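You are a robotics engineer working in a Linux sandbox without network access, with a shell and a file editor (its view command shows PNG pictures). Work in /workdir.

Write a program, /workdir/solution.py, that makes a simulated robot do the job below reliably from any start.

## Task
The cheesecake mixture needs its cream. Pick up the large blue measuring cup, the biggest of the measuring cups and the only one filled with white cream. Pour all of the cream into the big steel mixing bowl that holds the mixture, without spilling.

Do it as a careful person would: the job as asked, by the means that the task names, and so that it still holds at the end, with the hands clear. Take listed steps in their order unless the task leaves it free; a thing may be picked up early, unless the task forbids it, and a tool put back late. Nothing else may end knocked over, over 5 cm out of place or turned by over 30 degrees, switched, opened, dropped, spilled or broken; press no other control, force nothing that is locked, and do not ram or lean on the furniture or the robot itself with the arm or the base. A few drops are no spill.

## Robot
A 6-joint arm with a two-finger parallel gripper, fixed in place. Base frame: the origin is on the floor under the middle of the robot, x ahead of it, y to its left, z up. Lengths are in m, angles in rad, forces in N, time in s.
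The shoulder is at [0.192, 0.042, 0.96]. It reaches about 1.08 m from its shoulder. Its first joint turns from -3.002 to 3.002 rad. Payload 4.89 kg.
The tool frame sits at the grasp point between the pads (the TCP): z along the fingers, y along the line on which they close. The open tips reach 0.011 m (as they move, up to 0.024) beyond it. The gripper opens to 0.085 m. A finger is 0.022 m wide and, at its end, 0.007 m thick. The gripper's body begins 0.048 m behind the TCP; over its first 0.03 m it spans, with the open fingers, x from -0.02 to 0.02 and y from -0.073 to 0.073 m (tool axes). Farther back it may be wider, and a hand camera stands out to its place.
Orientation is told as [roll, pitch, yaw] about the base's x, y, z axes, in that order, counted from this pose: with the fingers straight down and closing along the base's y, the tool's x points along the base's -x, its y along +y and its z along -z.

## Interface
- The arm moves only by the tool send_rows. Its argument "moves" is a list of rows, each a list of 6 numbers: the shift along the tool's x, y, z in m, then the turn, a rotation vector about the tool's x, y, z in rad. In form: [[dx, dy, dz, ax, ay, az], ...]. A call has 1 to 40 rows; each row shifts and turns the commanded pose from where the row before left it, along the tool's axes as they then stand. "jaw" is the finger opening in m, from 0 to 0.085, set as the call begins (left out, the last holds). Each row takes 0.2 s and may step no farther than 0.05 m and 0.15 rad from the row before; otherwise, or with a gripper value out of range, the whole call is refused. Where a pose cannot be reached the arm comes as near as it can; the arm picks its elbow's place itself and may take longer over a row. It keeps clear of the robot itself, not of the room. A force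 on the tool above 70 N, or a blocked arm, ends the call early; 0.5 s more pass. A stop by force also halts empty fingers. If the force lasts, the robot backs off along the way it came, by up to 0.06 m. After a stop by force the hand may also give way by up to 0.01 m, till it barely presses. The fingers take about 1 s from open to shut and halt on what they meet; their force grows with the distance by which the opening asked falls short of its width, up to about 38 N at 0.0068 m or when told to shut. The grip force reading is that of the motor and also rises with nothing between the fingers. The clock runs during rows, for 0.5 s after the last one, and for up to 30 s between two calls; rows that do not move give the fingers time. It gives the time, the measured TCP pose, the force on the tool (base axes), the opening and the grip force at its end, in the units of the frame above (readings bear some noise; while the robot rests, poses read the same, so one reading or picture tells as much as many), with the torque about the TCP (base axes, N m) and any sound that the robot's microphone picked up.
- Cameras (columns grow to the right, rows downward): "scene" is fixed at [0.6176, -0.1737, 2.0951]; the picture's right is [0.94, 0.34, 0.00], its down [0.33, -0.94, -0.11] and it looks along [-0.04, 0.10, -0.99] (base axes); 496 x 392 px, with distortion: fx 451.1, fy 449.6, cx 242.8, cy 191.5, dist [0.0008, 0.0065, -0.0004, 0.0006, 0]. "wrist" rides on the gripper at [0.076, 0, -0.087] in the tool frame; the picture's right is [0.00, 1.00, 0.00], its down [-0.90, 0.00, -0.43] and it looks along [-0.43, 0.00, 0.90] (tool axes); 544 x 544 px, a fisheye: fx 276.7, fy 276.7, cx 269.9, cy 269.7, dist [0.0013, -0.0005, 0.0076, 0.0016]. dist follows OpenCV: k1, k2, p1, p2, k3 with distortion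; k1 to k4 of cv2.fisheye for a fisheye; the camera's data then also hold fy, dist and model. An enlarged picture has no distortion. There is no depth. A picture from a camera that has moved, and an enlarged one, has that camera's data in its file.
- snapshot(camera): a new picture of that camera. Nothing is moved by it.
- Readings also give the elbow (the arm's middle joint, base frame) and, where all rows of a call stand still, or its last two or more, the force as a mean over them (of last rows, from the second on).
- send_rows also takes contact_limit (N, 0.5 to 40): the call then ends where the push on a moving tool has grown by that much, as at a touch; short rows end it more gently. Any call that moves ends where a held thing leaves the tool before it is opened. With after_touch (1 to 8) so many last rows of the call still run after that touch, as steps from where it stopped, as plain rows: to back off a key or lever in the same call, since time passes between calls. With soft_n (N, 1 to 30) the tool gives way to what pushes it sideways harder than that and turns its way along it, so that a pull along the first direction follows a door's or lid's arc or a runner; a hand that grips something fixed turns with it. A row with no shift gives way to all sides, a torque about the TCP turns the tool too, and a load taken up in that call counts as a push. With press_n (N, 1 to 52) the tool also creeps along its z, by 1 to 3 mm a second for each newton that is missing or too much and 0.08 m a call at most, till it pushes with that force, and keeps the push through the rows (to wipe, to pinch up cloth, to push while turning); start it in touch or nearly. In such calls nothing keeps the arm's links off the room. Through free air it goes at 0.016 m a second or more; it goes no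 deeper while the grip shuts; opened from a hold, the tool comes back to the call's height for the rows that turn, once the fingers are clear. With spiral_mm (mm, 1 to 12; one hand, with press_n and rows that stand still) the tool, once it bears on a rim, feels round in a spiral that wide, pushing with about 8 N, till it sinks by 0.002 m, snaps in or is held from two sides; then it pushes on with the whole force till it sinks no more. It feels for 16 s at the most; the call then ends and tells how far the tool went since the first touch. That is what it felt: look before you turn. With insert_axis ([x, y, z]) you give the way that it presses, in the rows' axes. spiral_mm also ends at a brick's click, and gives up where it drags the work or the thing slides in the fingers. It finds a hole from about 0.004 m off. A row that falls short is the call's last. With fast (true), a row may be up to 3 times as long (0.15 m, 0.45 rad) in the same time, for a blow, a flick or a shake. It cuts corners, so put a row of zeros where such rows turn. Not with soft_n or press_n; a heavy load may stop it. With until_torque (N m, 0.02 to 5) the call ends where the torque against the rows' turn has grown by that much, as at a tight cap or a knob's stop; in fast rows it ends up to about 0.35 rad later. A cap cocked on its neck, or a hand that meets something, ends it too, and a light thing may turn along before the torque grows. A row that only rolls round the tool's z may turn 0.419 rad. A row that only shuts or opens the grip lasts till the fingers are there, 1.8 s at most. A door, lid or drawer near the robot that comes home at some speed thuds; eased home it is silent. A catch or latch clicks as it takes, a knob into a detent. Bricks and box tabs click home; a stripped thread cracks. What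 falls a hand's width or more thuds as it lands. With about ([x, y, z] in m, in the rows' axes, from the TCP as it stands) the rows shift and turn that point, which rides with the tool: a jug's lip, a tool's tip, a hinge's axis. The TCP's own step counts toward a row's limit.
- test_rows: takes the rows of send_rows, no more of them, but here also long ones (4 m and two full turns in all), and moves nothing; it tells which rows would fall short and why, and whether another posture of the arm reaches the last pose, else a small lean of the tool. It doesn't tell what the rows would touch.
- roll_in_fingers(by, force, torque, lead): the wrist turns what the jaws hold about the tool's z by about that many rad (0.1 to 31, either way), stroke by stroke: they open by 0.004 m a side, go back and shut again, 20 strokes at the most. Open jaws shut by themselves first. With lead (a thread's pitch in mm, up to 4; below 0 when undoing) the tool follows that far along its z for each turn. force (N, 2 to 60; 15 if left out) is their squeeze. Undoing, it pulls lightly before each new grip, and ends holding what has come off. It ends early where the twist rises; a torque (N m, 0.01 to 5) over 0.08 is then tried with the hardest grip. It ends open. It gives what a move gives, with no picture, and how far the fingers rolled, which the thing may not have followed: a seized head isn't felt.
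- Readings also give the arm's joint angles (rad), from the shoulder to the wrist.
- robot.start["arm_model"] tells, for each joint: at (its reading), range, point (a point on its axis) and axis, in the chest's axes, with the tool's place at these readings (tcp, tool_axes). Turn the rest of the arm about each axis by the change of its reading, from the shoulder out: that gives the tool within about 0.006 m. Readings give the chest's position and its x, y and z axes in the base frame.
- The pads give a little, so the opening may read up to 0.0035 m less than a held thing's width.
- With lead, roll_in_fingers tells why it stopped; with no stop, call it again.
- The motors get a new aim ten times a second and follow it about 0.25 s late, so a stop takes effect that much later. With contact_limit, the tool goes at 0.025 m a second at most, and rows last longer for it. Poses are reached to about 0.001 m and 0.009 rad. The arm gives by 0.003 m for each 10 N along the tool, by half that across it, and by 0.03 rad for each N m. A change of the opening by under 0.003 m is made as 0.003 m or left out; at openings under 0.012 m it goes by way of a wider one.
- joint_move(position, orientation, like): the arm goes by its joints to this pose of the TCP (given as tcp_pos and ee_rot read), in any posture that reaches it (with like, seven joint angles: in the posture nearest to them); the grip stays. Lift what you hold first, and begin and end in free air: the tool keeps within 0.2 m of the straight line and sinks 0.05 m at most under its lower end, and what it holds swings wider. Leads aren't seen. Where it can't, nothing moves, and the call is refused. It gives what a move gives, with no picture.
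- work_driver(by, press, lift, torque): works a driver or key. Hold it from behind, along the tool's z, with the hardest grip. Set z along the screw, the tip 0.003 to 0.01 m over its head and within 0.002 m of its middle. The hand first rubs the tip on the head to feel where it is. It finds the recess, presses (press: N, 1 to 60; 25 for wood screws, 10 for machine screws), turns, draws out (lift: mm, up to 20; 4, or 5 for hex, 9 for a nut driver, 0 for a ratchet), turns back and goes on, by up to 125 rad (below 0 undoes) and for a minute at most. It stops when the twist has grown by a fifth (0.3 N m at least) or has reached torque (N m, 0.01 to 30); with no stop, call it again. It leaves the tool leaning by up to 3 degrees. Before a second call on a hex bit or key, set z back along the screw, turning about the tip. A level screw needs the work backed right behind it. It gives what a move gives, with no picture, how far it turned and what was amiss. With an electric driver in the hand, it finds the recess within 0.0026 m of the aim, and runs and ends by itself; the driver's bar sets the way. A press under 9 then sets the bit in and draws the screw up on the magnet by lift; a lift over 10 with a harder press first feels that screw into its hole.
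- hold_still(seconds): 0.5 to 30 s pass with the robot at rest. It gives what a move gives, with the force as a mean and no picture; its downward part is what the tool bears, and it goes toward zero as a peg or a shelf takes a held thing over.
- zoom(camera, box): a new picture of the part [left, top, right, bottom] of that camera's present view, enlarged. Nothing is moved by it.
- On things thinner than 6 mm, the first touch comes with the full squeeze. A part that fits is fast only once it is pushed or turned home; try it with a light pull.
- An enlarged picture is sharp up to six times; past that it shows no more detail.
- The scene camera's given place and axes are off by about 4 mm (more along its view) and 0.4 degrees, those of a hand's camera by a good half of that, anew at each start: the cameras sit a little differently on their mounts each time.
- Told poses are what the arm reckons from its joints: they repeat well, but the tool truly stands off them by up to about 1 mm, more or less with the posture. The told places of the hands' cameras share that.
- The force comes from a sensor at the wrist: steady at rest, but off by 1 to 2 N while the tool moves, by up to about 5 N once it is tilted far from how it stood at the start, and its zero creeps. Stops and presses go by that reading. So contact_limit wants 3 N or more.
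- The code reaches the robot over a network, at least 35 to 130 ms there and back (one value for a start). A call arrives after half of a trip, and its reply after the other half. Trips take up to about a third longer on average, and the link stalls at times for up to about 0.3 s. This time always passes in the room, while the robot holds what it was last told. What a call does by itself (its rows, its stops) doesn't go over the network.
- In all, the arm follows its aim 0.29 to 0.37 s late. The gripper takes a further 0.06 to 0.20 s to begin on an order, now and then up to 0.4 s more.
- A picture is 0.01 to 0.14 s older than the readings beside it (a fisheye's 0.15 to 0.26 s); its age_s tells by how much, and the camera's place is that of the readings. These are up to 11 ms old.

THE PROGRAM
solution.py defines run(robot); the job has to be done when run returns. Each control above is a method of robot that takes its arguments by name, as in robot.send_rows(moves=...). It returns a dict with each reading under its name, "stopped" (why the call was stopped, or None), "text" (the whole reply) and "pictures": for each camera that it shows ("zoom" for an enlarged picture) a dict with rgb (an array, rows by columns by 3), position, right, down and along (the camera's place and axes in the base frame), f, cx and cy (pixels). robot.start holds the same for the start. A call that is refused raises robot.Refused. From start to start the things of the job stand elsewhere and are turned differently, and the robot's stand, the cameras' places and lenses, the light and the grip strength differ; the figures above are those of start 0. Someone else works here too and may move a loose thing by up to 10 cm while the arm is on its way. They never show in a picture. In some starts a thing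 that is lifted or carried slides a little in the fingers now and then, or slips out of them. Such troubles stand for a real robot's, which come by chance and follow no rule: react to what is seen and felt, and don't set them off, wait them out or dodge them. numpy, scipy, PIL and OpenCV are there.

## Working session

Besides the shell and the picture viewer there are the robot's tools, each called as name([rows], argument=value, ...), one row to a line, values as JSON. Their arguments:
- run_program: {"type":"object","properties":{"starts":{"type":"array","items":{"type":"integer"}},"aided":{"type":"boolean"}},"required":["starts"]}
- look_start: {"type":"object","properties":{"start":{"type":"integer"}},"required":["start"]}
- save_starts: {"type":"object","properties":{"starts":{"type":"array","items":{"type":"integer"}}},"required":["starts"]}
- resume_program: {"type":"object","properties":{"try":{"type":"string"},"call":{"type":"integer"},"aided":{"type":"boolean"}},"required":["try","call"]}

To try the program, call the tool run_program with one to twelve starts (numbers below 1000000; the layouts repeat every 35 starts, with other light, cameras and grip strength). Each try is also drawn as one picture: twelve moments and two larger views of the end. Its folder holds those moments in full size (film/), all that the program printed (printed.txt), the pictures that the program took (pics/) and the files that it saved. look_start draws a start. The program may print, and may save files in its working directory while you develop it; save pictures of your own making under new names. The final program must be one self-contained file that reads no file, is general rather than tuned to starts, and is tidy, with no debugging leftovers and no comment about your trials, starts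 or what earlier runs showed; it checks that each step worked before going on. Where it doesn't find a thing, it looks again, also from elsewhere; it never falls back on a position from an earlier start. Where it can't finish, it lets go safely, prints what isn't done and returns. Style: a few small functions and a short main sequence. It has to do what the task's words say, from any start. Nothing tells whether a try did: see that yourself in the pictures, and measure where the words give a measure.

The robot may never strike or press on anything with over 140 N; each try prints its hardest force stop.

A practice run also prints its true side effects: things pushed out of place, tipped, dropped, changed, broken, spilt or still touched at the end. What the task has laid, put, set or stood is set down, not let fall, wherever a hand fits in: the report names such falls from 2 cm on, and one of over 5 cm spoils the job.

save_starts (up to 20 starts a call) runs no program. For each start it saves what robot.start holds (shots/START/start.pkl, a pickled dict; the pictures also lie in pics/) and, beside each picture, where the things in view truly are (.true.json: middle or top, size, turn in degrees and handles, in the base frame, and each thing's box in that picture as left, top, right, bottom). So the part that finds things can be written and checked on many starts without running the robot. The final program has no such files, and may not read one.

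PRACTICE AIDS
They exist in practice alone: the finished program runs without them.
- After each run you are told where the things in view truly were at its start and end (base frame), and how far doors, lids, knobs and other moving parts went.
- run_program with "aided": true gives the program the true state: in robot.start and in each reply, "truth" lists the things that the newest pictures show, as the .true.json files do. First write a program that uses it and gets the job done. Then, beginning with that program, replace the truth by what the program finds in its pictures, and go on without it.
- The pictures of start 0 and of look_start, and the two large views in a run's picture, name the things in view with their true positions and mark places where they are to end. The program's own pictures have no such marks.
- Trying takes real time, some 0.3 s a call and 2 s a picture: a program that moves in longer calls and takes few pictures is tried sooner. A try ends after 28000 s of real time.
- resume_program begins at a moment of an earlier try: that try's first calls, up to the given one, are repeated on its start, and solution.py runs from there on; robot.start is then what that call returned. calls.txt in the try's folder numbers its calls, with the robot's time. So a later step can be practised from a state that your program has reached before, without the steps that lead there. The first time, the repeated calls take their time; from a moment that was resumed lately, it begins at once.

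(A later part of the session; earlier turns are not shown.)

```bash
cd /workdir && cat dev/build.sh && wc -l dev/p*.py && cat dev/p1_head.py dev/p2_vision.py
```

```text
cd /workdir; cat dev/p1_head.py dev/p2_vision.py dev/p3_arm.py dev/p4_plan.py dev/p5_main.py > dev/clean.py
cp dev/clean.py solution.py
[ "$1" = clean ] || cat dev/hook.py >> solution.py
  128 dev/p1_head.py
  198 dev/p2_vision.py
  135 dev/p3_arm.py
  147 dev/p4_plan.py
  195 dev/p5_main.py
  803 total
"""Pour the cream from the blue measuring cup into the steel mixing bowl.

The cup is wider than the jaws, so a level hand takes it by the handle: one finger under
it to bear the weight, the other on top.  A cup whose handle faces away is first turned
by its rim.  Poses are 4x4 matrices in the base frame.  The cup's frame sits in the middle
of its rim, with x along the handle and z up; a grip is the tool's pose in that frame.
"""
import itertools
from contextlib import suppress
from types import SimpleNamespace

import cv2
import numpy as np
from numpy.linalg import inv, norm
from scipy import ndimage
from scipy.spatial.transform import Rotation

X, Y, Z = np.eye(3)
DOWN = np.diag([-1.0, 1.0, -1.0, 1.0])

WORKTOP = 0.90
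CUP_RADIUS, CUP_HEIGHT, CUP_FLARE, ROD_RADIUS = 0.045, 0.053, np.radians(4.5), 0.0035
CUP_PROFILE = [(0.045, 0.0), (0.0412, -0.046), (0.037, -0.053)]  # radius, z
HANDLE_HALF = [(0.042, 0.0222), (0.118, 0.0148), (0.126, 0.0115), (0.1295, 0.005)]  # x, y
BOWL_RADIUS, BOWL_HEIGHT, CARTON_HEIGHT = 0.1425, 0.142, 0.135
MIXER_BALLS = [  # distance from the bowl's middle, height over its rim, radius
    (0.08, -0.03, 0.07), (0.11, -0.025, 0.07), (0.15, -0.015, 0.07),
    (0.2, 0.008, 0.07), (0.245, 0.008, 0.07), (0.29, 0.008, 0.07)]
HAND_BALLS = np.array([  # x, y, z in the tool's frame, radius
    (0, 0, 0, 0.022), (0, 0.03, -0.04, 0.023), (0, -0.03, -0.04, 0.023),
    (0, 0.045, -0.075, 0.024), (0, -0.045, -0.075, 0.024), (0, 0, -0.11, 0.043),
    (0, 0, -0.16, 0.046), (0, 0, -0.21, 0.046), (0, 0, -0.27, 0.06),
    (-0.05, 0, -0.12, 0.025), (0.082, 0, -0.1, 0.032)])

FINGERTIP, JAW_OPEN, RUN_UP, HOVER = 0.024, 0.036, 0.075, 0.05
LOOK_HEIGHT, CARRY_HEIGHT = WORKTOP + 0.18, WORKTOP + 0.26
ENTRY_PITCH, LIFT_TILT = np.radians(22), np.radians(14)
TILTS = np.radians(np.linspace(0, 120, 11))
AWKWARD = 2.5  # cost from which on a grip on the handle is not tried
ATTEMPTS = 10


class Unfinished(Exception):
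    """The job cannot be done."""


class Setback(Exception):
    """A step went wrong and may be tried again."""


def require(success, trouble):
    if not success:
        raise Setback(trouble)


# ---------------------------------------------------------------- geometry

def shift(vector):
    vector = np.asarray(vector, float)
    pose = np.tile(np.eye(4), vector.shape[:-1] + (1, 1))
    pose[..., :3, 3] = vector
    return pose


def turn(axis, angle=1.0):
    vector = np.multiply.outer(angle, axis)
    pose = shift(0 * vector)
    matrices = Rotation.from_rotvec(vector.reshape(-1, 3)).as_matrix()
    pose[..., :3, :3] = matrices.reshape(vector.shape + (3,))
    return pose


def turn_about(point, axis, angle=1.0):
    return shift(point) @ turn(axis, angle) @ shift(-point)


def apply(pose, points):
    return np.atleast_2d(points) @ np.swapaxes(pose[..., :3, :3], -1, -2) + pose[..., None, :3, 3]


def step_between(a, b):
    """Shift and rotation vector that lead from pose a to pose b, in the axes of a."""
    step = inv(a) @ b
    return np.r_[step[:3, 3], Rotation.from_matrix(step[:3, :3]).as_rotvec()]


def bearing(vector):
    return np.arctan2(vector[..., 1], vector[..., 0])


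def wrap(angle):
    return (angle + np.pi) % (2 * np.pi) - np.pi


def circle(radius, z=0.0, count=72):
    angle = np.linspace(0, 2 * np.pi, count, endpoint=False)
    return np.c_[radius * np.cos(angle), radius * np.sin(angle), np.full(count, z)]


def resample(line, count):
    along = np.r_[0, np.cumsum(norm(np.diff(line, axis=0), axis=1))]
    at = np.linspace(0, along[-1], count)
    return np.stack([np.interp(at, along, column) for column in line.T], -1)


def handle_line(count=40):
    """Evenly spaced points on the centre line of the handle's loop."""
    half = np.array([(x, y, -0.0015) for x, y in HANDLE_HALF])
    return resample(np.vstack([half, half[::-1] * [1, -1, 1]]), count)


def eased(count):
    """Fractions up to 1 that start and end at rest."""
    return 0.5 - 0.5 * np.cos(np.linspace(0, np.pi, int(count) + 1)[1:])


def path(start, end, pace=0.02):
    """Poses straight from start to end, a mean step of less than pace apart."""
    step = step_between(start, end)
    part = eased(min(38, 5 + max(norm(step[:3]), 0.28 * norm(step[3:])) / pace))
    return start @ shift(np.outer(part, step[:3])) @ turn(step[3:], part)


def is_near(a, b, distance, angle):
    step = step_between(a, b)
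    return norm(step[:3]) < distance and norm(step[3:]) < angle


# ---------------------------------------------------------------- seeing

def project(picture, points):
    offset = points - picture["position"]
    x, y, z = (offset @ picture[axis] for axis in ("right", "down", "along"))
    k = picture.get("dist", np.zeros(5))
    if picture.get("model") == "fisheye":
        r = np.hypot(x, y) + 1e-12
        angle = np.arctan2(r, z)
        scale = angle * np.polyval([*k[::-1], 1], angle ** 2) / r
        u, v = x * scale, y * scale
    else:
        x, y = x / np.maximum(z, 1e-3), y / np.maximum(z, 1e-3)
        r2 = np.minimum(x * x + y * y, 2.0)
        scale = np.polyval([k[4], k[1], k[0], 1], r2)
        u = x * scale + 2 * k[2] * x * y + k[3] * (r2 + 2 * x * x)
        v = y * scale + 2 * k[3] * x * y + k[2] * (r2 + 2 * y * y)
    fy = picture.get("fy", picture["f"])
    return np.stack([picture["f"] * u + picture["cx"], fy * v + picture["cy"]], -1)


def colour_cast(rgb):
    """The camera's gain on red, green and blue, judged by what is nearly grey."""
    level = rgb.mean(2)
    grey = (level > 30) & (level < 220) & (np.ptp(rgb, axis=2) < 0.35 * level)
    return np.median(rgb[grey] / level[grey, None], axis=0)


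def balanced(picture, cast):
    rgb = picture["rgb"]
    rgb = np.where(rgb.min(2, keepdims=True) > 245, rgb, rgb / cast)
    return {**picture, "rgb": rgb.astype(np.float32)}


def colours(picture, points):
    """Red, green and blue that a picture shows at a 2-D array of points in the room."""
    pixels = np.clip(project(picture, points), -10, 5000).astype(np.float32)
    return cv2.split(cv2.remap(picture["rgb"], pixels, None, cv2.INTER_LINEAR))


def plan_grid(centre, half, z, step):
    """Points of a level square, by y and x."""
    ticks = np.arange(-half, half, step)
    x, y = np.meshgrid(centre[0] + ticks, centre[1] + ticks)
    return np.stack([x, y, np.full_like(x, z)], -1)


def ramp(values, low, high):
    return np.clip((values - low) / (high - low), 0, 1)


def ring_mean(image, inner, outer, step):
    ticks = np.arange(-int(outer / step), int(outer / step) + 1) * step
    radius = np.hypot(*np.meshgrid(ticks, ticks))
    ring = ((radius >= inner) & (radius <= outer)).astype(np.float32)
    return cv2.filter2D(image.astype(np.float32), -1, ring / ring.sum(), borderType=0)


def find_bowl(picture, near, half, step=0.003):
    """Middle of the bowl's rim: a circle of its size around the yellowish mixture."""
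    grid = plan_grid(near, half, WORKTOP + BOWL_HEIGHT, step)
    r, g, b = colours(picture, grid)
    gy, gx = np.gradient(ndimage.gaussian_filter(g, 1.0))
    rim = np.zeros(g.shape)
    for cos, sin, _ in circle(1.0, count=72):
        edge = ramp(-gx * cos - gy * sin - 2 * abs(gx * sin - gy * cos), 1, 12)
        rim += ndimage.shift(edge, -BOWL_RADIUS / step * np.array([sin, cos]), order=0) / 72
    mixture = (g > 70) & (g > 1.07 * b) & (r < 1.14 * g)
    score = rim * ramp(ring_mean(mixture, 0, 0.125, step), 0.05, 0.2)
    return grid.reshape(-1, 3)[score.argmax()] if score.max() > 0.3 else None


def find_cup(picture, near, half, z=WORKTOP + CUP_HEIGHT, step=0.0025):
    """Rough pose of the upright cup: a light disc from which a blue loop sticks out."""
    grid = plan_grid(near, half, z, step)
    light = ramp(colours(picture, grid)[2], 70, 130)
    disc = ring_mean(light, 0, 0.044, step) - ring_mean(light, 0.05, 0.068, step)
    peaks = (disc == ndimage.maximum_filter(disc, 21)) & (disc > 0.45)
    line = handle_line(30)
    across = np.cross(np.gradient(line, axis=0), Z)
    across *= 0.009 / norm(across, axis=1, keepdims=True)
    best, found = 0.5, None
    for centre in grid[peaks]:
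        places = shift(plan_grid(centre, 0.0175, centre[2], step).reshape(-1, 1, 3))
        poses = (places @ turn(Z, np.radians(np.arange(0, 360, 3)))).reshape(-1, 4, 4)
        (r, _, b), (_, _, left), (_, _, right) = (
            colours(picture, apply(poses, line + side * across))
            for side in (0, 1, -1))
        ridge = ramp(b - np.maximum(left, right), 10, 70).mean(1)
        inside, outside = (
            colours(picture, apply(poses, circle(radius, count=16)))[2]
            for radius in (0.042, 0.048))
        score = ridge * (0.8 + 0.2 * ramp(inside - outside, 0, 120).mean(1))
        i = score.argmax()
        if score[i] > best and np.median((b - r)[i]) > 5:
            best, found = score[i], poses[i]
    return found


def outline(picture, cup):
    """Points on the cup's silhouette in a picture, and their outward normals."""
    body = apply(cup, np.vstack([circle(*ring) for ring in CUP_PROFILE]))
    pixels = project(picture, body).astype(np.float32)
    corners = cv2.convexHull(pixels, returnPoints=False).ravel()
    hull = resample(body[np.r_[corners, corners[0]]], 90)
    rods = apply(cup, handle_line())
    out, across = (np.cross(np.gradient(line, axis=0), line - picture["position"])
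                   for line in (hull, rods))
    out *= np.sign(np.sum(out * (hull - hull.mean(0)))) / norm(out, axis=1, keepdims=True)
    across /= norm(across, axis=1, keepdims=True)
    clear = np.array([cv2.pointPolygonTest(pixels[corners], pixel.tolist(), True) < -4
                      for pixel in project(picture, rods)])
    rods, across = rods[clear], across[clear]
    return (np.vstack([hull, rods + ROD_RADIUS * across, rods - ROD_RADIUS * across]),
            np.vstack([out, across, -across]))


def edge_offsets(picture, points, normals, reach):
    """How far out along each normal the cup's colour ends, and how plain that edge is."""
    ticks = np.arange(-reach - 0.002, reach + 0.002, 0.0002)
    r, _, b = colours(picture, points[:, None] + normals[:, None] * ticks[:, None])
    cuplike = np.clip(b + 1.5 * (b - r), 60, 240)
    fall = -ndimage.gaussian_filter1d(cuplike, 3, axis=1, order=1) * (abs(ticks) < reach)
    best = (fall * (1 - 0.4 * abs(ticks) / reach)).argmax(1)
    return ticks[best], ramp(fall[np.arange(len(best)), best], 2, 6)


def fit_cup(picture, cup):
    """Refine an upright pose against the picture's edges; also gives the share that agrees."""
    stiffness = np.diag([0.02, 0.02, 0.02, 1e-4, 2.0])  # x, y, z, turn, swell of the outline
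    for reach in np.geomspace(0.012, 0.002, 14):
        points, normals = outline(picture, cup)
        offsets, plain = edge_offsets(picture, points, normals, reach)
        slopes = np.c_[normals, np.cross(points - cup[:3, 3], normals) @ Z, np.ones(len(points))]
        change = np.zeros(5)
        for _ in range(4):
            misfit = offsets - slopes @ change
            weighted = slopes.T * plain / (1 + (3 * misfit / reach) ** 2) ** 2
            change = np.linalg.solve(weighted @ slopes + stiffness, weighted @ offsets)
        cup = shift(change[:3]) @ cup @ turn(Z, change[3])
    return cup, np.mean(plain * (abs(misfit) < 0.0008))


def holds_cream(picture, cup):
    """Whether the part of the cup's floor that shows through its mouth is white."""
    floor = np.vstack([circle(radius, 0.003 - CUP_HEIGHT) for radius in (0.01, 0.02, 0.03, 0.036)])
    rays = apply(inv(cup), picture["position"]) - floor
    at_rim = floor - rays * floor[:, 2:] / rays[:, 2:]
    shown = norm(at_rim, axis=1) < CUP_RADIUS - 0.004
    r, _, b = colours(picture, apply(cup, floor)[None])
    return np.sum(shown & (r > 0.8 * b)) > 0.25 * shown.sum()


def clutter_at(picture, place, cup):
    """The share of a cup's footprint at a place that shows something other than dark worktop."""
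    spot = plan_grid(place, CUP_RADIUS + 0.005, WORKTOP, 0.002)
    eye = picture["position"]
    at_rim = spot + (eye - spot) * CUP_HEIGHT / (eye[2] - WORKTOP)
    hidden = np.min([norm((points - cup[:3, 3])[..., :2], axis=2) for points in (spot, at_rim)], 0)
    bright = colours(picture, spot)[1] > 120
    return np.mean(bright & (hidden > CUP_RADIUS + 0.004))


def blobs(mask, grid, least, most):
    """The points of each patch of a plan view whose area is within the bounds."""
    labels, _ = ndimage.label(mask)
    area = np.bincount(labels.ravel()) * (grid[0, 1, 0] - grid[0, 0, 0]) ** 2
    return [grid[labels == i] for i in range(1, len(area)) if least < area[i] < most]


def find_cartons(picture, near):
    """Balls (x, y, z, radius) that enclose what stands near under a yellow cap."""
    grid = plan_grid(near, 0.4, WORKTOP + CARTON_HEIGHT, 0.0025)
    r, g, b = colours(picture, grid)
    yellow = (g > 110) & (g > 0.76 * r) & (g - b > 50)
    by_blue = ndimage.maximum_filter((b > 70) & (b > 1.35 * g), 9)
    labels, _ = ndimage.label(yellow)
    caps = blobs(np.isin(labels, labels[yellow & by_blue]), grid, 0.5e-4, 16e-4)
    return [[*(cap.mean(0) - drop * Z), 0.045] for cap in caps for drop in (0.035, 0.07, 0.105)]


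def find_mixer(picture, bowl):
    """Balls that enclose the white hand mixer by the bowl and its beaters over the rim."""
    ways = shift(bowl) @ turn(Z, np.radians(np.arange(360)))

    def whiteness(near, far, left, right):
        x, y = np.meshgrid(np.linspace(near, far, 9), np.linspace(left, right, 9))
        patch = apply(ways, np.c_[x.ravel(), y.ravel(), np.zeros(x.size)])
        r, _, b = colours(picture, patch)
        return np.mean(ramp(b, 90, 200) * (b > 0.9 * r), axis=1)

    flanks = np.maximum(whiteness(0.19, 0.27, 0.06, 0.08), whiteness(0.19, 0.27, -0.08, -0.06))
    score = (whiteness(0.19, 0.27, -0.035, 0.035) - flanks) * whiteness(0.05, 0.09, -0.03, 0.03)
    way = ways[score.argmax(), :3, 0]
    return [[*(bowl + far * way + height * Z), radius]
            for far, height, radius in MIXER_BALLS if score.max() > 0.1]
```

```bash
cd /workdir && cat dev/p3_arm.py dev/p4_plan.py
```

```text
# ---------------------------------------------------------------- the arm

class Posture:
    """The arm's kinematics with the wrist bent to one side (1) or to the other (-1)."""

    def __init__(self, start, sign):
        model = start["arm_model"]
        point, axis = np.array(model["point"]), np.array(model["axis"])
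        self.sign, self.base = sign, point[0] + start["chest position"]
        self.upper = norm(np.cross(point[3] - point[1], axis[1]))
        self.fore = norm(np.cross(point[4] - point[3], axis[1]))
        self.side = (point[5] - point[0]) @ axis[1]
        self.wrist = abs((point[6] - point[5]) @ axis[5])
        self.hand = (model["tcp"] - point[5]) @ axis[6]
        self.limits = np.delete(model["range"], 2, axis=0).T

    def joints_for(self, tool):
        """Joint angles for tool poses; the elbow comes out straight where they are too far."""
        centre = tool[..., :3, 3] - self.hand * tool[..., :3, 2] - self.base
        out = np.sqrt(np.maximum(np.sum(centre[..., :2] ** 2, -1) - self.side ** 2, 0))
        pan = bearing(centre) - np.arctan2(self.side, out)
        fingers = (turn(Z, -pan) @ tool)[..., :3, 2]
        pitch = np.arctan2(-self.sign * fingers[..., 0], -self.sign * fingers[..., 2])
        sweep = self.sign * np.arccos(np.clip(fingers[..., 1], -1, 1))
        out, up = out - self.wrist * np.cos(pitch), centre[..., 2] + self.wrist * np.sin(pitch)
        bend = (out ** 2 + up ** 2 - self.upper ** 2 - self.fore ** 2) / (2 * self.upper * self.fore)
        elbow = np.arccos(np.clip(bend, -1, 1))
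        lift = np.arctan2(out, up) - np.angle(self.upper + self.fore * np.exp(1j * elbow))
        flange = turn(Z, pan) @ turn(Y, pitch) @ turn(X, np.pi / 2 - sweep) @ DOWN
        roll = bearing((inv(flange) @ tool)[..., :3, 0])
        return np.stack([pan, lift, elbow, lift + elbow - pitch, sweep, roll], -1)

    def frames_at(self, joints):
        """Frames of the elbow, of the forearm's end and of the tool."""
        pan, lift, elbow, nod, sweep, roll = np.moveaxis(joints, -1, 0)
        middle = shift(self.base) @ turn(Z, pan) @ turn(Y, lift) @ shift(self.upper * Z)
        end = middle @ turn(Y, elbow) @ shift(self.fore * Z) @ turn(Y, -nod)
        flange = end @ shift([self.wrist, self.side, 0]) @ turn(X, np.pi / 2 - sweep)
        return middle, end, flange @ DOWN @ turn(Z, roll) @ shift(self.hand * Z)

    def shape_at(self, tool):
        """Centres and radii of balls that enclose the hand, the forearm and the wrist."""
        middle, end, _ = self.frames_at(self.joints_for(tool))
        forearm = np.linspace(middle[..., :3, 3], end[..., :3, 3], 7, axis=-2)
        parts = [apply(tool, HAND_BALLS[:, :3]), forearm, apply(end, self.side * Y)]
        return np.concatenate(parts, -2), np.r_[HAND_BALLS[:, 3], 0.07, [0.045] * 5, 0.055, 0.06]

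    def slack(self, tool):
        """Room (rad) that poses leave to joint stops, singular postures and the arm itself."""
        joints = self.joints_for(tool)
        stops = np.minimum(joints - self.limits[0], self.limits[1] - joints).min(-1)
        singular = np.minimum(joints[..., 2] - 0.2, 1.2 - abs(abs(joints[..., 4]) - np.pi / 2))
        centres, radii = self.shape_at(tool)
        n = len(HAND_BALLS)
        gaps = norm(centres[..., :n, None, :] - centres[..., None, n:-1, :], axis=-1)
        own = (gaps - radii[:n, None] - radii[n:-1]).min((-1, -2))
        return np.minimum(np.minimum(stops, singular), 15 * (own - 0.005))


class Arm:
    """Takes pictures and moves along lists of poses; each move tells whether it arrived."""

    def __init__(self, robot):
        self.robot, self.state = robot, robot.start
        self.hanging, self.level = Posture(robot.start, 1), Posture(robot.start, -1)
        self.base = self.level.base
        self.casts = {camera: colour_cast(picture["rgb"])
                      for camera, picture in robot.start["pictures"].items()}

    @property
    def tool(self):
        rotation = Rotation.from_euler("xyz", self.state["ee_rot"]).as_rotvec()
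        return shift(self.state["tcp_pos"]) @ turn(rotation) @ DOWN

    @property
    def holding(self):
        return 0.0015 < self.state["grip_width"] < 0.012

    def insist(self, control, **arguments):
        """Use a control that may safely be repeated, and repeat it if the call fails."""
        for _ in range(3):
            with suppress(self.robot.Refused):
                return control(**arguments)
        return control(**arguments)

    def look(self, camera):
        picture = self.insist(self.robot.snapshot, camera=camera)["pictures"][camera]
        return balanced(picture, self.casts[camera])

    def send(self, poses, **options):
        """Pass through up to 40 poses; after a failed call, go on from where the tool then is."""
        for _ in range(5):
            rows = [step_between(a, b).tolist() for a, b in zip([self.tool, *poses], poses)]
            try:
                self.state = self.robot.send_rows(moves=rows, **options)
                return not self.state["stopped"] and is_near(self.tool, poses[-1], 0.006, 0.05)
            except self.robot.Refused:
                self.state = self.insist(self.robot.hold_still, seconds=0.5)
                poses = poses[norm(poses - self.tool, axis=(1, 2)).argmin():]
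        return False

    def follow(self, poses, rest=1, per_call=40, **options):
        poses = np.array([*poses, *[poses[-1]] * rest])
        return all(self.send(poses[first:first + per_call], **options)
                   for first in range(0, len(poses), per_call))

    def set_jaw(self, width):
        return self.send(self.tool[None], jaw=width)

    def line_to(self, goal, pace=0.025, **options):
        return self.follow(path(self.tool, goal, pace), **options)

    def swing_to(self, goal, posture, **options):
        """Go by evenly turning joints, which keeps them off their stops."""
        if self.state["joint angles"][5] * posture.sign < 0 and not self.turn_wrist_over(posture):
            return False
        start, end = posture.joints_for(np.array([self.tool, goal]))
        for count in itertools.count(6, 2):
            poses = posture.frames_at(start + np.outer(eased(count), end - start))[2]
            if all(is_near(a, b, 0.04, 0.125) for a, b in zip(poses, poses[1:])):
                return self.follow(poses, **options)

    def turn_wrist_over(self, posture):
        """Change to the other posture, high up and near the robot."""
        before, after = (np.array([-0.7, 0, 1.45, 0.85, sweep * posture.sign, 0]) for sweep in (-0.5, 0.5))
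        other = self.hanging if posture is self.level else self.level
        if self.swing_to(other.frames_at(before)[2], other):
            goal = posture.frames_at(after)[2] @ DOWN
            self.state = self.insist(
                self.robot.joint_move, position=goal[:3, 3].tolist(),
                orientation=Rotation.from_matrix(goal[:3, :3]).as_euler("xyz").tolist(),
                like=np.insert(after, 2, 0).tolist())
        return self.state["joint angles"][5] * posture.sign > 0


# ---------------------------------------------------------------- planning

def headroom(room, shape, margin):
    """How far a set of balls may sink before it meets the worktop or nears an obstacle."""
    centres, radii = shape
    rim = np.c_[circle(BOWL_RADIUS - 0.005, -0.01, 48) + room.bowl, np.full(48, 0.012)]
    balls = np.array([*rim, *room.mixer, *room.cartons])
    apart = sum((centres[..., None, i] - balls[:, i]) ** 2 for i in (0, 1))
    reach = (radii[:, None] + balls[:, 3] + margin) ** 2 - apart
    floor = np.where(reach > 0, balls[:, 2] + np.sqrt(abs(reach)), 0).max(-1)
    return (centres[..., 2] - np.maximum(floor, WORKTOP + radii)).min(-1)


def cup_shape(cups):
    points = np.vstack([circle(*ring, count=16) for ring in CUP_PROFILE[::2]] + [handle_line(12)])
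    return apply(cups, points), np.full(len(points), ROD_RADIUS)


def effort(room, posture, tools):
    """What it costs to pass through tool poses (first axis); infinite where that is unsafe."""
    slack, shape = posture.slack(tools).min(0), posture.shape_at(tools)
    cost = np.where(slack < 0.06, np.inf, 3 * np.maximum(0, 0.45 - slack))
    for margin, penalty in ((0.04, 0.3), (0.025, 1), (0.012, np.inf)):
        cost = cost + np.where(headroom(room, shape, margin).min(0) < 0, penalty, 0)
    return cost + sum(norm(tools - tool, axis=(-1, -2)).min(0) < 0.3 for tool in room.failed)


def raised(arm, pose):
    """A pose at carrying height, drawn in where the arm would be stretched."""
    out = (pose[:3, 3] - arm.base) * [1, 1, 0]
    return shift((CARRY_HEIGHT - pose[2, 3]) * Z - out * max(0, 0.6 - 0.51 / norm(out))) @ pose


def handle_grip(angle):
    """A level hand at an angle to the handle, the pads on its far rod.

    The camera rides on the side away from the cup, so that it rises as the cup is tipped.
    """
    side, x = np.sign(angle), 0.075 + 0.018 * np.cos(angle) ** 2
    far_rod = [x, -side * np.interp(x, *np.transpose(HANDLE_HALF)), -0.0015]
    return (shift(far_rod) @ turn(Z, angle) @ turn(Y, -np.pi / 2) @ turn(Z, -side * np.pi / 2)
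            @ shift(-0.011 * Z))


def rim_grip(around, lean, side):
    """A hanging hand with the cup's wall between its fingertips, above the cream."""
    wall = turn(Z, around) @ shift([CUP_RADIUS - 0.001, 0, -0.005]) @ turn(Y, CUP_FLARE)
    beyond = (0.012 - 0.011 * abs(np.sin(lean))) / np.cos(lean)
    return wall @ turn(X, lean) @ turn(Z, side) @ DOWN @ shift((beyond - FINGERTIP) * Z)


def way_in(grip):
    """Tool poses, in the standing cup's frame: clear of it, around it, and where the jaws shut.

    A level hand would meet the worktop, so it comes in sloping and tips the cup a little.
    """
    entry = shut = grip
    if grip[2, 2] > -0.3:
        entry = turn_about(grip[:3, 3], np.cross(Z, grip[:3, 2]), ENTRY_PITCH) @ grip
        away = turn(Z, bearing(-apply(grip, -0.075 * Z)[0]))[:3, 0]
        foot = CUP_PROFILE[-1][0] * away - CUP_HEIGHT * Z
        shut = turn_about(foot, np.cross(Z, away), LIFT_TILT) @ grip
    return np.array([entry @ shift(-RUN_UP * Z), entry, shut])


def pick_costs(arm, room, cup):
    """The grips on the handle of a standing cup, and what each costs."""
    angles = np.radians([*range(-85, -34, 10), *range(35, 86, 10)])
    grips = np.array([handle_grip(angle) for angle in angles])
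    ways = cup @ np.stack([way_in(grip) for grip in grips], 1)
    tools = np.array([*ways, shift(HOVER * Z) @ cup @ grips, raised(arm, cup) @ grips])
    return grips, effort(room, arm.level, tools) + 2 * (abs(angles) - 1.2) ** 2


def pour_path(arm, room, pour, tilts=TILTS):
    """Cup poses that tip it about its lip, from carrying height down to as low as is free."""
    aim = room.bowl
    if room.mixer:
        aim = aim + 0.03 * turn(Z, bearing(aim - room.mixer[-1][:3]))[:3, 0]
    spout = shift(aim) @ turn(Z, pour.heading) @ shift(-0.012 * X)
    from_lip = shift(-CUP_RADIUS * X) @ turn(Z, -pour.lip)
    cups = spout @ turn(Y, TILTS) @ from_lip
    rise = -np.minimum(headroom(room, cup_shape(cups), 0.027),
                       headroom(room, arm.level.shape_at(cups @ pour.grip), 0.027))
    rise = ndimage.uniform_filter1d(ndimage.maximum_filter1d(np.maximum(rise, 0), 3), 3)
    rise += max(0, CARRY_HEIGHT - aim[2] - rise[0]) * ramp(TILTS, 0.7, 0)
    return shift(np.outer(np.interp(tilts, TILTS, rise), Z)) @ spout @ turn(Y, tilts) @ from_lip


def best_pour(arm, room, start, grip):
    """The easiest, lowest way to carry the cup from start and tip it away from its handle."""
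    best = SimpleNamespace(cost=np.inf)
    lips = np.pi + np.linspace(0, bearing(grip[:3, 0]), 4)
    for lip, heading in itertools.product(lips, np.radians(range(0, 360, 15))):
        pour = SimpleNamespace(grip=grip, lip=lip, heading=heading)
        cups = pour_path(arm, room, pour)
        fall = apply(cups[3:] @ turn(Z, lip), CUP_RADIUS * X)[..., 2].mean() - room.bowl[2]
        pour.cost = 20 * fall + 0.3 * norm(step_between(start, cups[0])[3:]) + abs(lip - np.pi)
        if pour.cost < best.cost:
            cups = np.concatenate([path(start, cups[0])[::2], cups])
            pour.cost += effort(room, arm.level, cups @ grip)
            if pour.cost < best.cost and headroom(room, cup_shape(cups), 0.015).min() > 0:
                best = pour
    return best


def best_grip(arm, room):
    """The grip on the handle that best serves the picking up and the pour, if there is one."""
    grips, costs = pick_costs(arm, room, room.cup)
    choices = [(costs[i] + best_pour(arm, room, raised(arm, room.cup), grips[i]).cost, i)
               for i in costs.argsort()[:4] if costs[i] < AWKWARD]
    cost, i = min(choices, default=(np.inf, 0))
    return grips[i] if np.isfinite(cost) else None


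def handy_places(arm, room, picture):
    """Poses near the cup's, on bare worktop, at which its handle can be taken; with their costs."""
    middle = room.cup[:3, 3]
    inward = turn(Z, bearing(arm.base - middle) + np.array([0, -0.5, 0.5]))[:, :3, 0]
    for draw in [0 * X, *(0.05 * inward), *(0.1 * inward), *(0.16 * inward)]:
        clutter = clutter_at(picture, middle + draw, room.cup)
        for angle in np.radians(range(-120, 121, 20)):
            place = shift(draw) @ room.cup @ turn(Z, angle)
            cost = pick_costs(arm, room, place)[1].min()
            if cost < 1.2:
                yield 1.5 * cost + 0.3 * abs(angle) + 6 * norm(draw) + 30 * clutter, place


def best_turn(arm, room, picture):
    """A handier pose for the cup, and the grip on its rim that takes it there."""
    choices = np.radians(list(itertools.product(range(75, 286, 15), range(-54, 55, 9), (-90, 90))))
    grips = np.array([rim_grip(*choice) for choice in choices])
    least, best = np.inf, None
    for cost, place in sorted(handy_places(arm, room, picture), key=lambda pair: pair[0]):
        cups = shift(0.005 * Z) @ path(room.cup, place, 0.04)
        if cost > least or headroom(room, cup_shape(cups[3:]), 0.005).min() < 0:
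            continue
        tools = np.array([raised(arm, room.cup), room.cup, *cups[::-4], raised(arm, place)])[:, None] @ grips
        costs = cost + effort(room, arm.hanging, tools) + 1.5 * choices[:, 1] ** 2
        costs[np.ptp(arm.hanging.joints_for(tools)[..., 5], axis=0) > np.pi] = np.inf
        if costs.min() < least:
            least, best = costs.min(), (place, grips[costs.argmin()])
    if best is None:
        raise Unfinished("there is no safe way to take the cup")
    return best
```

```bash
cd /workdir && cat dev/p5_main.py
```

```text
# ---------------------------------------------------------------- the steps

def look_at(arm, place, posture, distance=0.16):
    """A wrist picture of a place, from as steeply above it as the arm reaches."""
    for back, tilt in itertools.product((0, 0.08, 0.2), np.radians(range(0, 65, 5))):
        tool = (shift(place) @ turn(Z, bearing(place - arm.base)) @ turn(Y, -tilt) @ DOWN
                @ turn(Z, np.arccos(posture.sign)) @ shift([-0.02, 0, -distance - back]))
        tool[2, 3] = max(tool[2, 3], LOOK_HEIGHT)
        if posture.slack(tool) > 0.2:
            break
    arm.swing_to(tool, posture, jaw=0.085)
    if arm.state["stopped"]:
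        raise Unfinished("the arm was stopped on its way to look")
    return arm.look("wrist")


def search(arm, find, name):
    """Find a thing with the scene camera, else with the wrist camera along the worktop."""
    ahead = np.r_[arm.base[:2] + [0.7, 0], WORKTOP]
    for side in (None, 0.0, -0.3, 0.3, None):
        picture = (arm.look("scene") if side is None
                   else look_at(arm, ahead + side * Y, arm.hanging, 0.3))
        found = find(picture, ahead, 0.8)
        if found is not None:
            return found, picture
    raise Unfinished(f"the {name} was not found")


def survey(arm):
    """What is known of the room: the places of things, and later how the cup is held."""
    bowl, picture = search(arm, find_bowl, "mixing bowl")
    mixer = find_mixer(picture, bowl)
    cup, picture = search(arm, find_cup, "measuring cup")
    return SimpleNamespace(bowl=bowl, mixer=mixer, cartons=find_cartons(picture, cup[:3, 3]),
                           cup=cup, grip=None, failed=[], poured=False)


def inspect_cup(arm, room):
    """Measure the standing cup from close by; gives the picture that shows it."""
    for _ in range(5):
        handy = room.poured or pick_costs(arm, room, room.cup)[1].min() < AWKWARD
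        picture = look_at(arm, apply(room.cup, 0.02 * X)[0], arm.level if handy else arm.hanging)
        rough = find_cup(picture, room.cup[:3, 3], 0.25)
        if rough is None:
            room.cup, _ = search(arm, find_cup, "measuring cup")
            continue
        cup, agreement = fit_cup(picture, rough)
        if agreement > 0.5 and is_near(cup, room.cup, 0.04, np.pi):
            ray = cup[:3, 3] - picture["position"]
            room.cup = shift(ray / ray[2] * (rough[2, 3] - cup[2, 3])) @ cup
            room.cartons = find_cartons(picture, cup[:3, 3]) or room.cartons
            return picture
        room.cup = rough
    raise Unfinished("the measuring cup could not be made out from close by")


def bowl_has_moved(arm, room):
    bowl = find_bowl(arm.look("scene"), room.bowl, 0.35)
    moved = bowl is not None and norm(bowl - room.bowl) > 0.012
    if moved:
        room.bowl = bowl
    return moved


def take_hold(arm, room, grip, posture):
    """Shut the fingers on the cup, provided that things still stand where they were seen."""
    room.grip = grip
    clear, entry, shut = room.cup @ way_in(grip)
    require(arm.swing_to(raised(arm, room.cup) @ grip, posture, jaw=JAW_OPEN), "the arm was stopped")
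    require(not bowl_has_moved(arm, room), "the bowl has been moved")
    require(arm.line_to(clear), "the arm was stopped")
    cup, agreement = fit_cup(arm.look("wrist"), room.cup)
    require(agreement > 0.36 and is_near(cup, room.cup, 0.016, 0.2), "the cup has been moved")
    if not arm.line_to(entry, contact_limit=4):
        arm.line_to(clear)
    elif arm.line_to(shut, pace=0.006, contact_limit=8) and arm.set_jaw(0.0) and arm.holding:
        return
    else:
        let_go(arm, room)
    room.failed.append(entry)
    raise Setback("the fingers did not get hold of the cup")


def let_go(arm, room):
    clear, entry, _ = room.cup @ way_in(room.grip)
    arm.set_jaw(JAW_OPEN)
    arm.line_to(entry, pace=0.006, contact_limit=8)
    arm.line_to(clear)


def move_cup(arm, room, cups, **options):
    """Take the held cup through poses; tells whether it got there and is still held."""
    if not arm.holding:
        return False
    arrived = arm.follow(cups @ room.grip, **options)
    if not arm.holding:
        print("The cup has slipped out of the fingers.")
    return arrived and arm.holding


def carry_to(arm, room, cup):
    return move_cup(arm, room, path(arm.tool @ inv(room.grip), cup, 0.015), rest=2)


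def allow_for_slide(arm, room):
    """Look at the level cup in the hand, and correct the grip if it has slid."""
    cup = arm.tool @ inv(room.grip)
    seen = find_cup(arm.look("scene"), cup[:3, 3], 0.16, cup[2, 3])
    if seen is not None and not is_near(seen, cup, 0.025, 0.3):
        room.grip = inv(seen) @ arm.tool
        room.cup = room.cup @ turn(Z, step_between(cup, seen)[5])


def turn_cup(arm, room, picture):
    """Turn the cup by its rim, just off the worktop, so that its handle can be taken."""
    place, grip = best_turn(arm, room, picture)
    take_hold(arm, room, grip, arm.hanging)
    lift = shift(0.006 * Z)
    arrived = carry_to(arm, room, lift @ room.cup) and carry_to(arm, room, lift @ place)
    room.cup = place if arrived else inv(lift) @ arm.tool @ inv(grip)
    require(arrived, "the cup did not come along")


def pick_up(arm, room, grip):
    take_hold(arm, room, grip, arm.level)
    for cup in (shift(HOVER * Z) @ room.cup, raised(arm, room.cup)):
        require(carry_to(arm, room, cup), "the cup did not come up")
    allow_for_slide(arm, room)


def pour_cream(arm, room):
    """Carry the cup over the bowl, tip it slowly, let it drain and right it again."""
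    bowl_has_moved(arm, room)
    for _ in range(3):
        pour = best_pour(arm, room, arm.tool @ inv(room.grip), room.grip)
        require(np.isfinite(pour.cost), "there is no safe way to pour with this grip")
        cups = pour_path(arm, room, pour, eased(70) * TILTS[-1])
        require(carry_to(arm, room, cups[0]), "the cup did not get to the bowl")
        if not bowl_has_moved(arm, room):
            room.poured = move_cup(arm, room, cups, rest=25)
            require(carry_to(arm, room, cups[0]) and room.poured, "the pour was cut short")
            return
    raise Setback("the bowl does not stay in place")


def put_down(arm, room):
    """Stand the cup at its place if it is in the hand, and lift the hand clear."""
    for _ in range(4):
        if arm.tool[2, 3] > LOOK_HEIGHT and carry_to(arm, room, raised(arm, room.cup)):
            allow_for_slide(arm, room)
            carry_to(arm, room, shift(HOVER * Z) @ room.cup)
        if arm.tool[2, 3] < LOOK_HEIGHT and arm.holding:
            standing = room.cup @ way_in(room.grip)[2]
            arm.line_to(shift(-0.004 * Z) @ standing, pace=0.006, contact_limit=5)
            if is_near(arm.tool, standing, 0.012, 0.12):
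                let_go(arm, room)
    if arm.holding:
        raise Unfinished("the cup could not be set down and is still in the hand")
    if arm.tool[2, 3] < LOOK_HEIGHT - 0.01:
        arm.line_to(raised(arm, room.cup) @ room.grip)


def empty_cup(arm, room):
    """Work towards an empty cup, looking into it before every attempt and at the end."""
    for attempt in itertools.count():
        picture = inspect_cup(arm, room)
        if not holds_cream(picture, room.cup):
            break
        if attempt == ATTEMPTS:
            raise Unfinished("there is still cream in the cup")
        try:
            grip = best_grip(arm, room)
            if grip is None:
                turn_cup(arm, room, picture)
            else:
                pick_up(arm, room, grip)
                pour_cream(arm, room)
        except Setback as trouble:
            print(f"Trying again: {trouble}.")
        put_down(arm, room)
    if not room.poured:
        raise Unfinished("the cup is empty, but its cream was not all poured into the bowl")


def run(robot):
    arm = Arm(robot)
    home = raised(arm, arm.tool)  # low enough to swing out from it under the cooker hood
    try:
        arm.line_to(home)
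        empty_cup(arm, survey(arm))
        print("The cream is in the bowl and the cup stands on the worktop.")
        arm.swing_to(home, arm.hanging)
    except (Unfinished, robot.Refused) as trouble:
        print(f"Not finished: {trouble}.")
```

```bash
cd /workdir && cat dev/hook.py && cat dev/brief.py && awk 'length>100 {print FILENAME":"FNR": "length}' dev/p*.py && cat runs/019_start122/printed.txt | head -30
```

```text
import pickle, time
np.set_printoptions(precision=4, suppress=True, linewidth=200)
_LOG = open('log.txt', 'w'); _OUT = []
def log(*a): print(*a, file=_LOG, flush=True)
def _fmt(cup): return '%s %s' % (apply(cup, np.array([0.0445, 0, -0.0255]))[0], np.degrees(Rotation.from_matrix(cup[:3, :3]).as_euler('xyz')).round(1))
def _wrap(name, text):
    f = globals()[name]
    def g(*a, **k):
        r = f(*a, **k); log('   ', name, text(r, *a)); return r
    globals()[name] = g
def _fit(r, picture, guess, *a):
    _OUT[-1]['guess'] = guess; _OUT[-1]['fit'] = r
    return '%s share %.2f' % (_fmt(r[0]), r[1])
_wrap('fit_cup', _fit)
for _n in ('holds_cream', 'find_bowl'): _wrap(_n, lambda r, *a: r)
_wrap('find_cartons', lambda r, *a: np.array(r[::3]).round(3).tolist())
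_wrap('find_cup', lambda r, *a: None if r is None else _fmt(r))
_wrap('best_grip', lambda r, *a: None if r is None else 'phi %.0f' % np.degrees(bearing(-r[:3, 2])))
_wrap('best_turn', lambda r, *a: '%s grip at %.0f lean %.0f' % (_fmt(r[0]), np.degrees(bearing(r[1][:3, 3])), np.degrees(np.arccos(-r[1][2, 2]))))
class _Spy:
    def __init__(s, robot): s.r = robot; s.start = s.last = robot.start; s.Refused = robot.Refused; s.n = 0
    def __getattr__(s, name):
        def call(**k):
            t0 = time.time()
            try: r = getattr(s.r, name)(**k)
            except s.Refused as e: log(s.n, 'REFUSED', name, e, 'wall=%.0f' % (time.time() - t0)); raise
            s.n += 1
            if 'tcp_pos' in r:
                s.last = r
                extra = {a: b for a, b in r.items() if a not in ('text', 'time', 'tcp_pos', 'ee_rot', 'ft_force', 'mean force', 'wrist_torque', 'grip_width', 'gripper_force', 'joint angles', 'elbow', "joints allow a turn about the tool's z of", 'chest position', 'chest axes', 'truth', 'pictures') and b}
                log(s.n, 'move', len(k.get('moves', [])), r['time'], r['tcp_pos'], r['ft_force'], r['grip_width'], r['gripper_force'], extra or '', r['wrist_torque'], 'wall=%.0f' % (time.time() - t0))
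            elif name == 'snapshot':
                t = {t['name']: t for t in r.get('truth', [])}; c = t.get('measuring cup')
                log(s.n, k['camera'], c and (c['centre'], c['yaw'], c['tilt']))
                _OUT.append(dict(n=s.n, camera=k['camera'], picture=r['pictures'][k['camera']], truth=t, state={a: s.last[a] for a in ('tcp_pos', 'ee_rot', 'grip_width')}))
            return r
        return call
_run = run
def run(robot):
    try: _run(_Spy(robot))
    finally: pickle.dump((robot.start, _OUT), open('out.pkl', 'wb'))
import sys,re,glob
for d in sorted(g for a in sys.argv[1:] for g in glob.glob(a)):
    L=open(d+'/log.txt').read().splitlines(); out=[]; last=None
    for l in L:
        w=l.split()
        if len(w)>1 and w[1] in('scene','wrist'): last=(w[1],eval(l.split(None,2)[2]))
        elif w[1]=='REFUSED': out.append('REFUSED@'+w[0]+' '+w[-1])
        elif w[0]=='fit_cup': out.append('f'+w[-1][1:])
        elif w[0]=='best_grip' and w[1]!='None': out.append('phi'+w[-1])
        elif w[0]=='best_turn': out.append('turn')
        elif w[0]=='find_bowl' and w[1]=='None': out.append('nobowl')
        elif w[0]=='find_cup':
            if w[1]=='None': out.append('nocup')
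            elif last[0]=='scene' and last[1] and last[1][0][2]>1:
                v=list(map(float,re.findall(r'-?\d+\.\d*',l))); out.append('held(%.0f,%.0f,%.0f t%s)'%((v[0]-last[1][0][0])*1e3,(v[1]-last[1][0][1])*1e3,v[5]-last[1][1],last[1][2]))
        elif len(w)>1 and w[1]=='move':
            m=re.search(r'\] ([\d.]+) ([\d.]+) (\{.*\})?',l)
            if float(m[1])<0.02 and 'w%.0f'%(float(m[1])*1e3) not in out[-3:]: out.append('w%.0f'%(float(m[1])*1e3))
            if m[3]: out.append(w[0]+':'+('touch' if 'as was asked' in m[3] else m[3][:90]))
    print(d[5:],*out,'wall',sorted(map(int,re.findall(r'wall=(\d+)',' '.join(L))))[-3:])
dev/p3_arm.py:26: 101
dev/p3_arm.py:125: 107
dev/p4_plan.py:138: 109
dev/p5_main.py:70: 101
The cream is in the bowl and the cup stands on the worktop.
```

```bash
cd /workdir && ls runs/019_start122 runs/019_start122/pics runs/019_start117/pics && cat runs/019_start117/calls.txt | cut -c1-150
```

```text
runs/019_start117/pics:
000_scene.json
000_scene.png
000_wrist.json
000_wrist.png
002_scene.json
002_scene.png
003_scene.json
003_scene.png
006_wrist.json
006_wrist.png
009_scene.json
009_scene.png
011_wrist.json
011_wrist.png
032_wrist.json
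032_wrist.png
035_scene.json
035_scene.png
037_wrist.json
037_wrist.png
046_scene.json
046_scene.png
047_scene.json
047_scene.png
050_scene.json
050_scene.png
060_scene.json
060_scene.png
071_wrist.json
071_wrist.png

runs/019_start122:
calls.txt
film
film.png
log.txt
out.pkl
pics
printed.txt
solution.py

runs/019_start122/pics:
000_scene.json
000_scene.png
000_wrist.json
000_wrist.png
002_scene.json
002_scene.png
003_scene.json
003_scene.png
006_wrist.json
006_wrist.png
012_wrist.json
012_wrist.png
015_scene.json
015_scene.png
017_wrist.json
017_wrist.png
026_scene.json
026_scene.png
027_scene.json
027_scene.png
030_scene.json
030_scene.png
040_scene.json
040_scene.png
051_wrist.json
051_wrist.png
1 3.0 s send_rows
2 3.2 s snapshot
3 3.6 s snapshot
4 12.2 s send_rows
5 12.3 s snapshot
6 19.7 s send_rows
7 19.9 s snapshot
8 22.9 s send_rows
9 23.0 s snapshot
10 27.2 s send_rows
11 29.2 s send_rows
12 31.0 s send_rows
13 33.1 s send_rows
14 39.1 s send_rows
15 41.0 s send_rows
16 42.6 s send_rows
17 44.6 s send_rows
18 47.1 s send_rows
19 50.2 s send_rows
20 55.2 s send_rows
21 57.3 s joint_move
22 63.1 s send_rows
23 63.2 s snapshot
24 71.3 s send_rows
25 71.4 s snapshot
26 74.8 s send_rows
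27 75.0 s snapshot
28 79.1 s send_rows
29 83.5 s send_rows
30 85.1 s send_rows
31 88.0 s send_rows
32 92.2 s send_rows
33 92.3 s snapshot
34 94.0 s snapshot
35 102.7 s send_rows
36 102.8 s snapshot
37 111.6 s send_rows
38 120.4 s send_rows
39 124.2 s send_rows
40 132.9 s send_rows
41 141.3 s send_rows
42 141.4 s snapshot
43 147.1 s send_rows
44 151.3 s send_rows
45 152.6 s send_rows
46 157.0 s send_rows
47 159.6 s send_rows
48 163.0 s send_rows
49 168.4 s send_rows
50 168.5 s snapshot
51 176.8 s send_rows
52 178.9 s joint_move
53 183.9 s send_rows
```

```bash
cd /workdir && cut -c1-220 runs/019_start122/log.txt | head -30; echo; cut -c1-220 runs/019_start117/log.txt | sed -n 45,70p
```

```text
1 move 13 3.4 [0.3508, 0.1659, 1.1595] [0.2, 0.2, -0.1] 0.0853 0.1  [-0.02, 0.02, 0.01] wall=1
2 scene ([0.816, -0.226, 0.928], 139.0, 0)
    find_bowl [0.776  0.1601 1.042 ]
3 scene ([0.816, -0.226, 0.928], 139.0, 0)
    find_cup None
4 move 21 10.7 [0.7807, -0.0001, 1.2004] [-0.4, 0.3, -0.2] 0.0853 0.0  [-0.04, -0.05, 0.0] wall=3
5 wrist ([0.816, -0.226, 0.928], 139.0, 0)
    find_cup [ 0.8129 -0.2269  0.9275] [  0.   0. 141.]
    find_cartons [[0.972, -0.396, 1.0, 0.045]]
6 move 21 18.8 [0.5939, 0.0037, 1.2803] [1.2, 0.3, -1.3] 0.0853 0.0  [0.1, 0.01, 0.06] wall=4
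7 move 0 20.8 [0.6936, -0.0807, 1.4718] [0.5, -1.0, -0.9] 0.0853 0.1  [0.02, -0.06, 0.07] wall=2
8 move 27 26.9 [0.7195, -0.2076, 1.0803] [0.4, 0.8, -0.4] 0.0853 0.1  [-0.05, 0.02, -0.13] wall=3
9 wrist ([0.816, -0.226, 0.928], 139.0, 0)
    find_cup [ 0.8194 -0.2276  0.9275] [  0.   0. 138.]
    fit_cup [ 0.821  -0.228   0.9272] [  0.    0.  139.3] share 0.85
    find_cartons [[0.982, -0.401, 1.0, 0.045]]
    holds_cream True
    best_grip phi 45
10 move 27 34.5 [0.7921, -0.1889, 1.1578] [1.1, -0.5, -1.1] 0.0364 0.0  [0.05, -0.12, 0.0] wall=3
11 scene ([0.816, -0.226, 0.928], 139.0, 0)
    find_bowl [0.777  0.1611 1.042 ]
12 move 13 37.9 [0.7229, -0.1952, 0.9798] [0.4, 0.7, -1.0] 0.0364 0.1  [0.01, -0.1, -0.16] wall=2
13 wrist ([0.816, -0.226, 0.928], 139.0, 0)
    fit_cup [ 0.8223 -0.2258  0.9239] [  0.    0.  138.4] share 0.58
14 move 8 42.0 [0.7922, -0.1892, 0.9514] [0.6, 0.5, -0.7] 0.0364 0.1  [0.0, -0.05, -0.13] wall=3
15 move 15 45.8 [0.8059, -0.1962, 0.9797] [1.1, 0.6, -1.1] 0.0367 0.1  [0.03, -0.06, -0.13] wall=4
16 move 1 47.5 [0.806, -0.1963, 0.9796] [1.4, 0.6, -1.4] 0.0068 37.3  [0.04, -0.16, -0.14] wall=6
17 move 11 50.4 [0.7916, -0.1895, 1.0022] [0.8, 0.1, -2.6] 0.0068 37.7  [0.15, -0.04, -0.11] wall=10
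18 move 17 54.5 [0.7917, -0.1893, 1.1579] [0.7, 0.2, -3.0] 0.0068 37.7  [0.15, -0.09, -0.11] wall=4
19 scene ([0.825, -0.223, 1.135], 133.0, 0)

    fit_cup [ 0.9256 -0.1115  0.9254] [ 0.   0.  76.9] share 0.66
28 move 8 79.1 [0.9373, -0.0807, 0.9519] [-0.5, 0.9, 1.6] 0.0365 0.1  [0.01, 0.08, -0.05] wall=2
29 move 18 83.5 [0.9442, -0.0942, 0.9718] [0.3, 1.5, 1.3] 0.0365 0.2  [0.02, 0.11, -0.15] wall=4
30 move 1 85.1 [0.9443, -0.0942, 0.972] [0.0, 1.3, 1.0] 0.0067 43.7  [-0.12, -0.1, -0.12] wall=5
31 move 11 88.0 [0.9369, -0.0809, 1.0013] [0.2, 0.6, 0.0] 0.0067 43.9  [0.17, 0.02, -0.02] wall=13
32 move 17 92.2 [0.926, -0.0781, 1.1587] [0.0, 1.0, 0.0] 0.0067 44.1  [0.17, 0.02, -0.05] wall=5
33 scene ([0.918, -0.11, 1.135], 75.0, 2)
    find_cup None
34 scene ([0.918, -0.11, 1.135], 75.0, 2)
    find_bowl [0.7291 0.2601 1.042 ]
35 move 38 102.7 [0.749, 0.3655, 1.1893] [0.0, 1.1, 0.6] 0.0067 43.7  [0.14, 0.09, -0.08] wall=17
36 scene ([0.748, 0.333, 1.166], 86.0, 1)
    find_bowl [0.7261 0.2601 1.042 ]
37 move 40 111.6 [0.749, 0.28, 1.2311] [0.2, 1.5, 0.8] 0.0067 43.9  [0.0, 0.0, -0.14] wall=244
38 move 40 120.4 [0.749, 0.1847, 1.1806] [-0.1, 0.4, 2.3] 0.0067 43.5  [-0.01, 0.17, 0.01] wall=333
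39 move 15 124.2 [0.7492, 0.1847, 1.1813] [-0.1, 0.4, 2.1] 0.0067 43.1  [-0.02, 0.15, 0.0] wall=13
40 move 40 132.9 [0.7474, 0.365, 1.1907] [-0.4, 1.4, 1.7] 0.0067 43.9  [0.06, 0.09, -0.11] wall=40
41 move 38 141.3 [0.9262, -0.0788, 1.1583] [-0.5, 1.8, 2.3] 0.0067 44.0  [0.12, 0.21, -0.14] wall=15
42 scene ([0.918, -0.11, 1.135], 75.0, 1)
    find_cup None
43 move 17 147.1 [0.9373, -0.0806, 1.0009] [-0.5, 1.9, 0.6] 0.0067 44.4  [0.06, -0.03, -0.14] wall=8
44 move 17 151.3 [0.9451, -0.0941, 0.9708] [0.1, 2.3, 5.1] 0.0067 43.5  [-0.24, 0.08, -0.08] wall=5
45 move 1 152.6 [0.9454, -0.0942, 0.9685] [-0.3, 1.8, 1.6] 0.036 0.0  [0.02, 0.11, -0.16] wall=3
46 move 18 157.0 [0.937, -0.0809, 0.9511] [-0.3, 0.8, 1.3] 0.036 0.0  [0.02, 0.03, -0.01] wall=4
47 move 9 159.6 [0.8698, -0.0618, 0.9799] [0.0, 1.5, 1.4] 0.036 0.1  [-0.01, 0.07, -0.13] wall=2
48 move 13 163.0 [0.9255, -0.0783, 1.1587] [-0.5, 1.1, 1.3] 0.036 0.0  [0.06, 0.03, -0.06] wall=5
```

View /workdir/runs/019_start117/pics/046_scene.png

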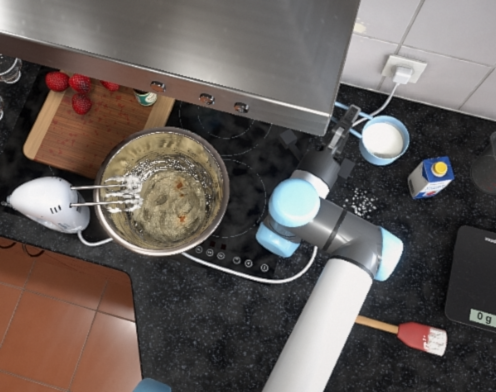

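```bash
cd /workdir && python3 -c "
from PIL import Image
a=Image.open('runs/019_start117/pics/000_scene.png');b=Image.open('runs/019_start122/pics/003_scene.png')
c=Image.new('RGB',(a.width+b.width,max(a.height,b.height)));c.paste(a,(0,0));c.paste(b,(a.width,0));c.save('dev/cmp_a.png')"
```

```text
(no output)
```

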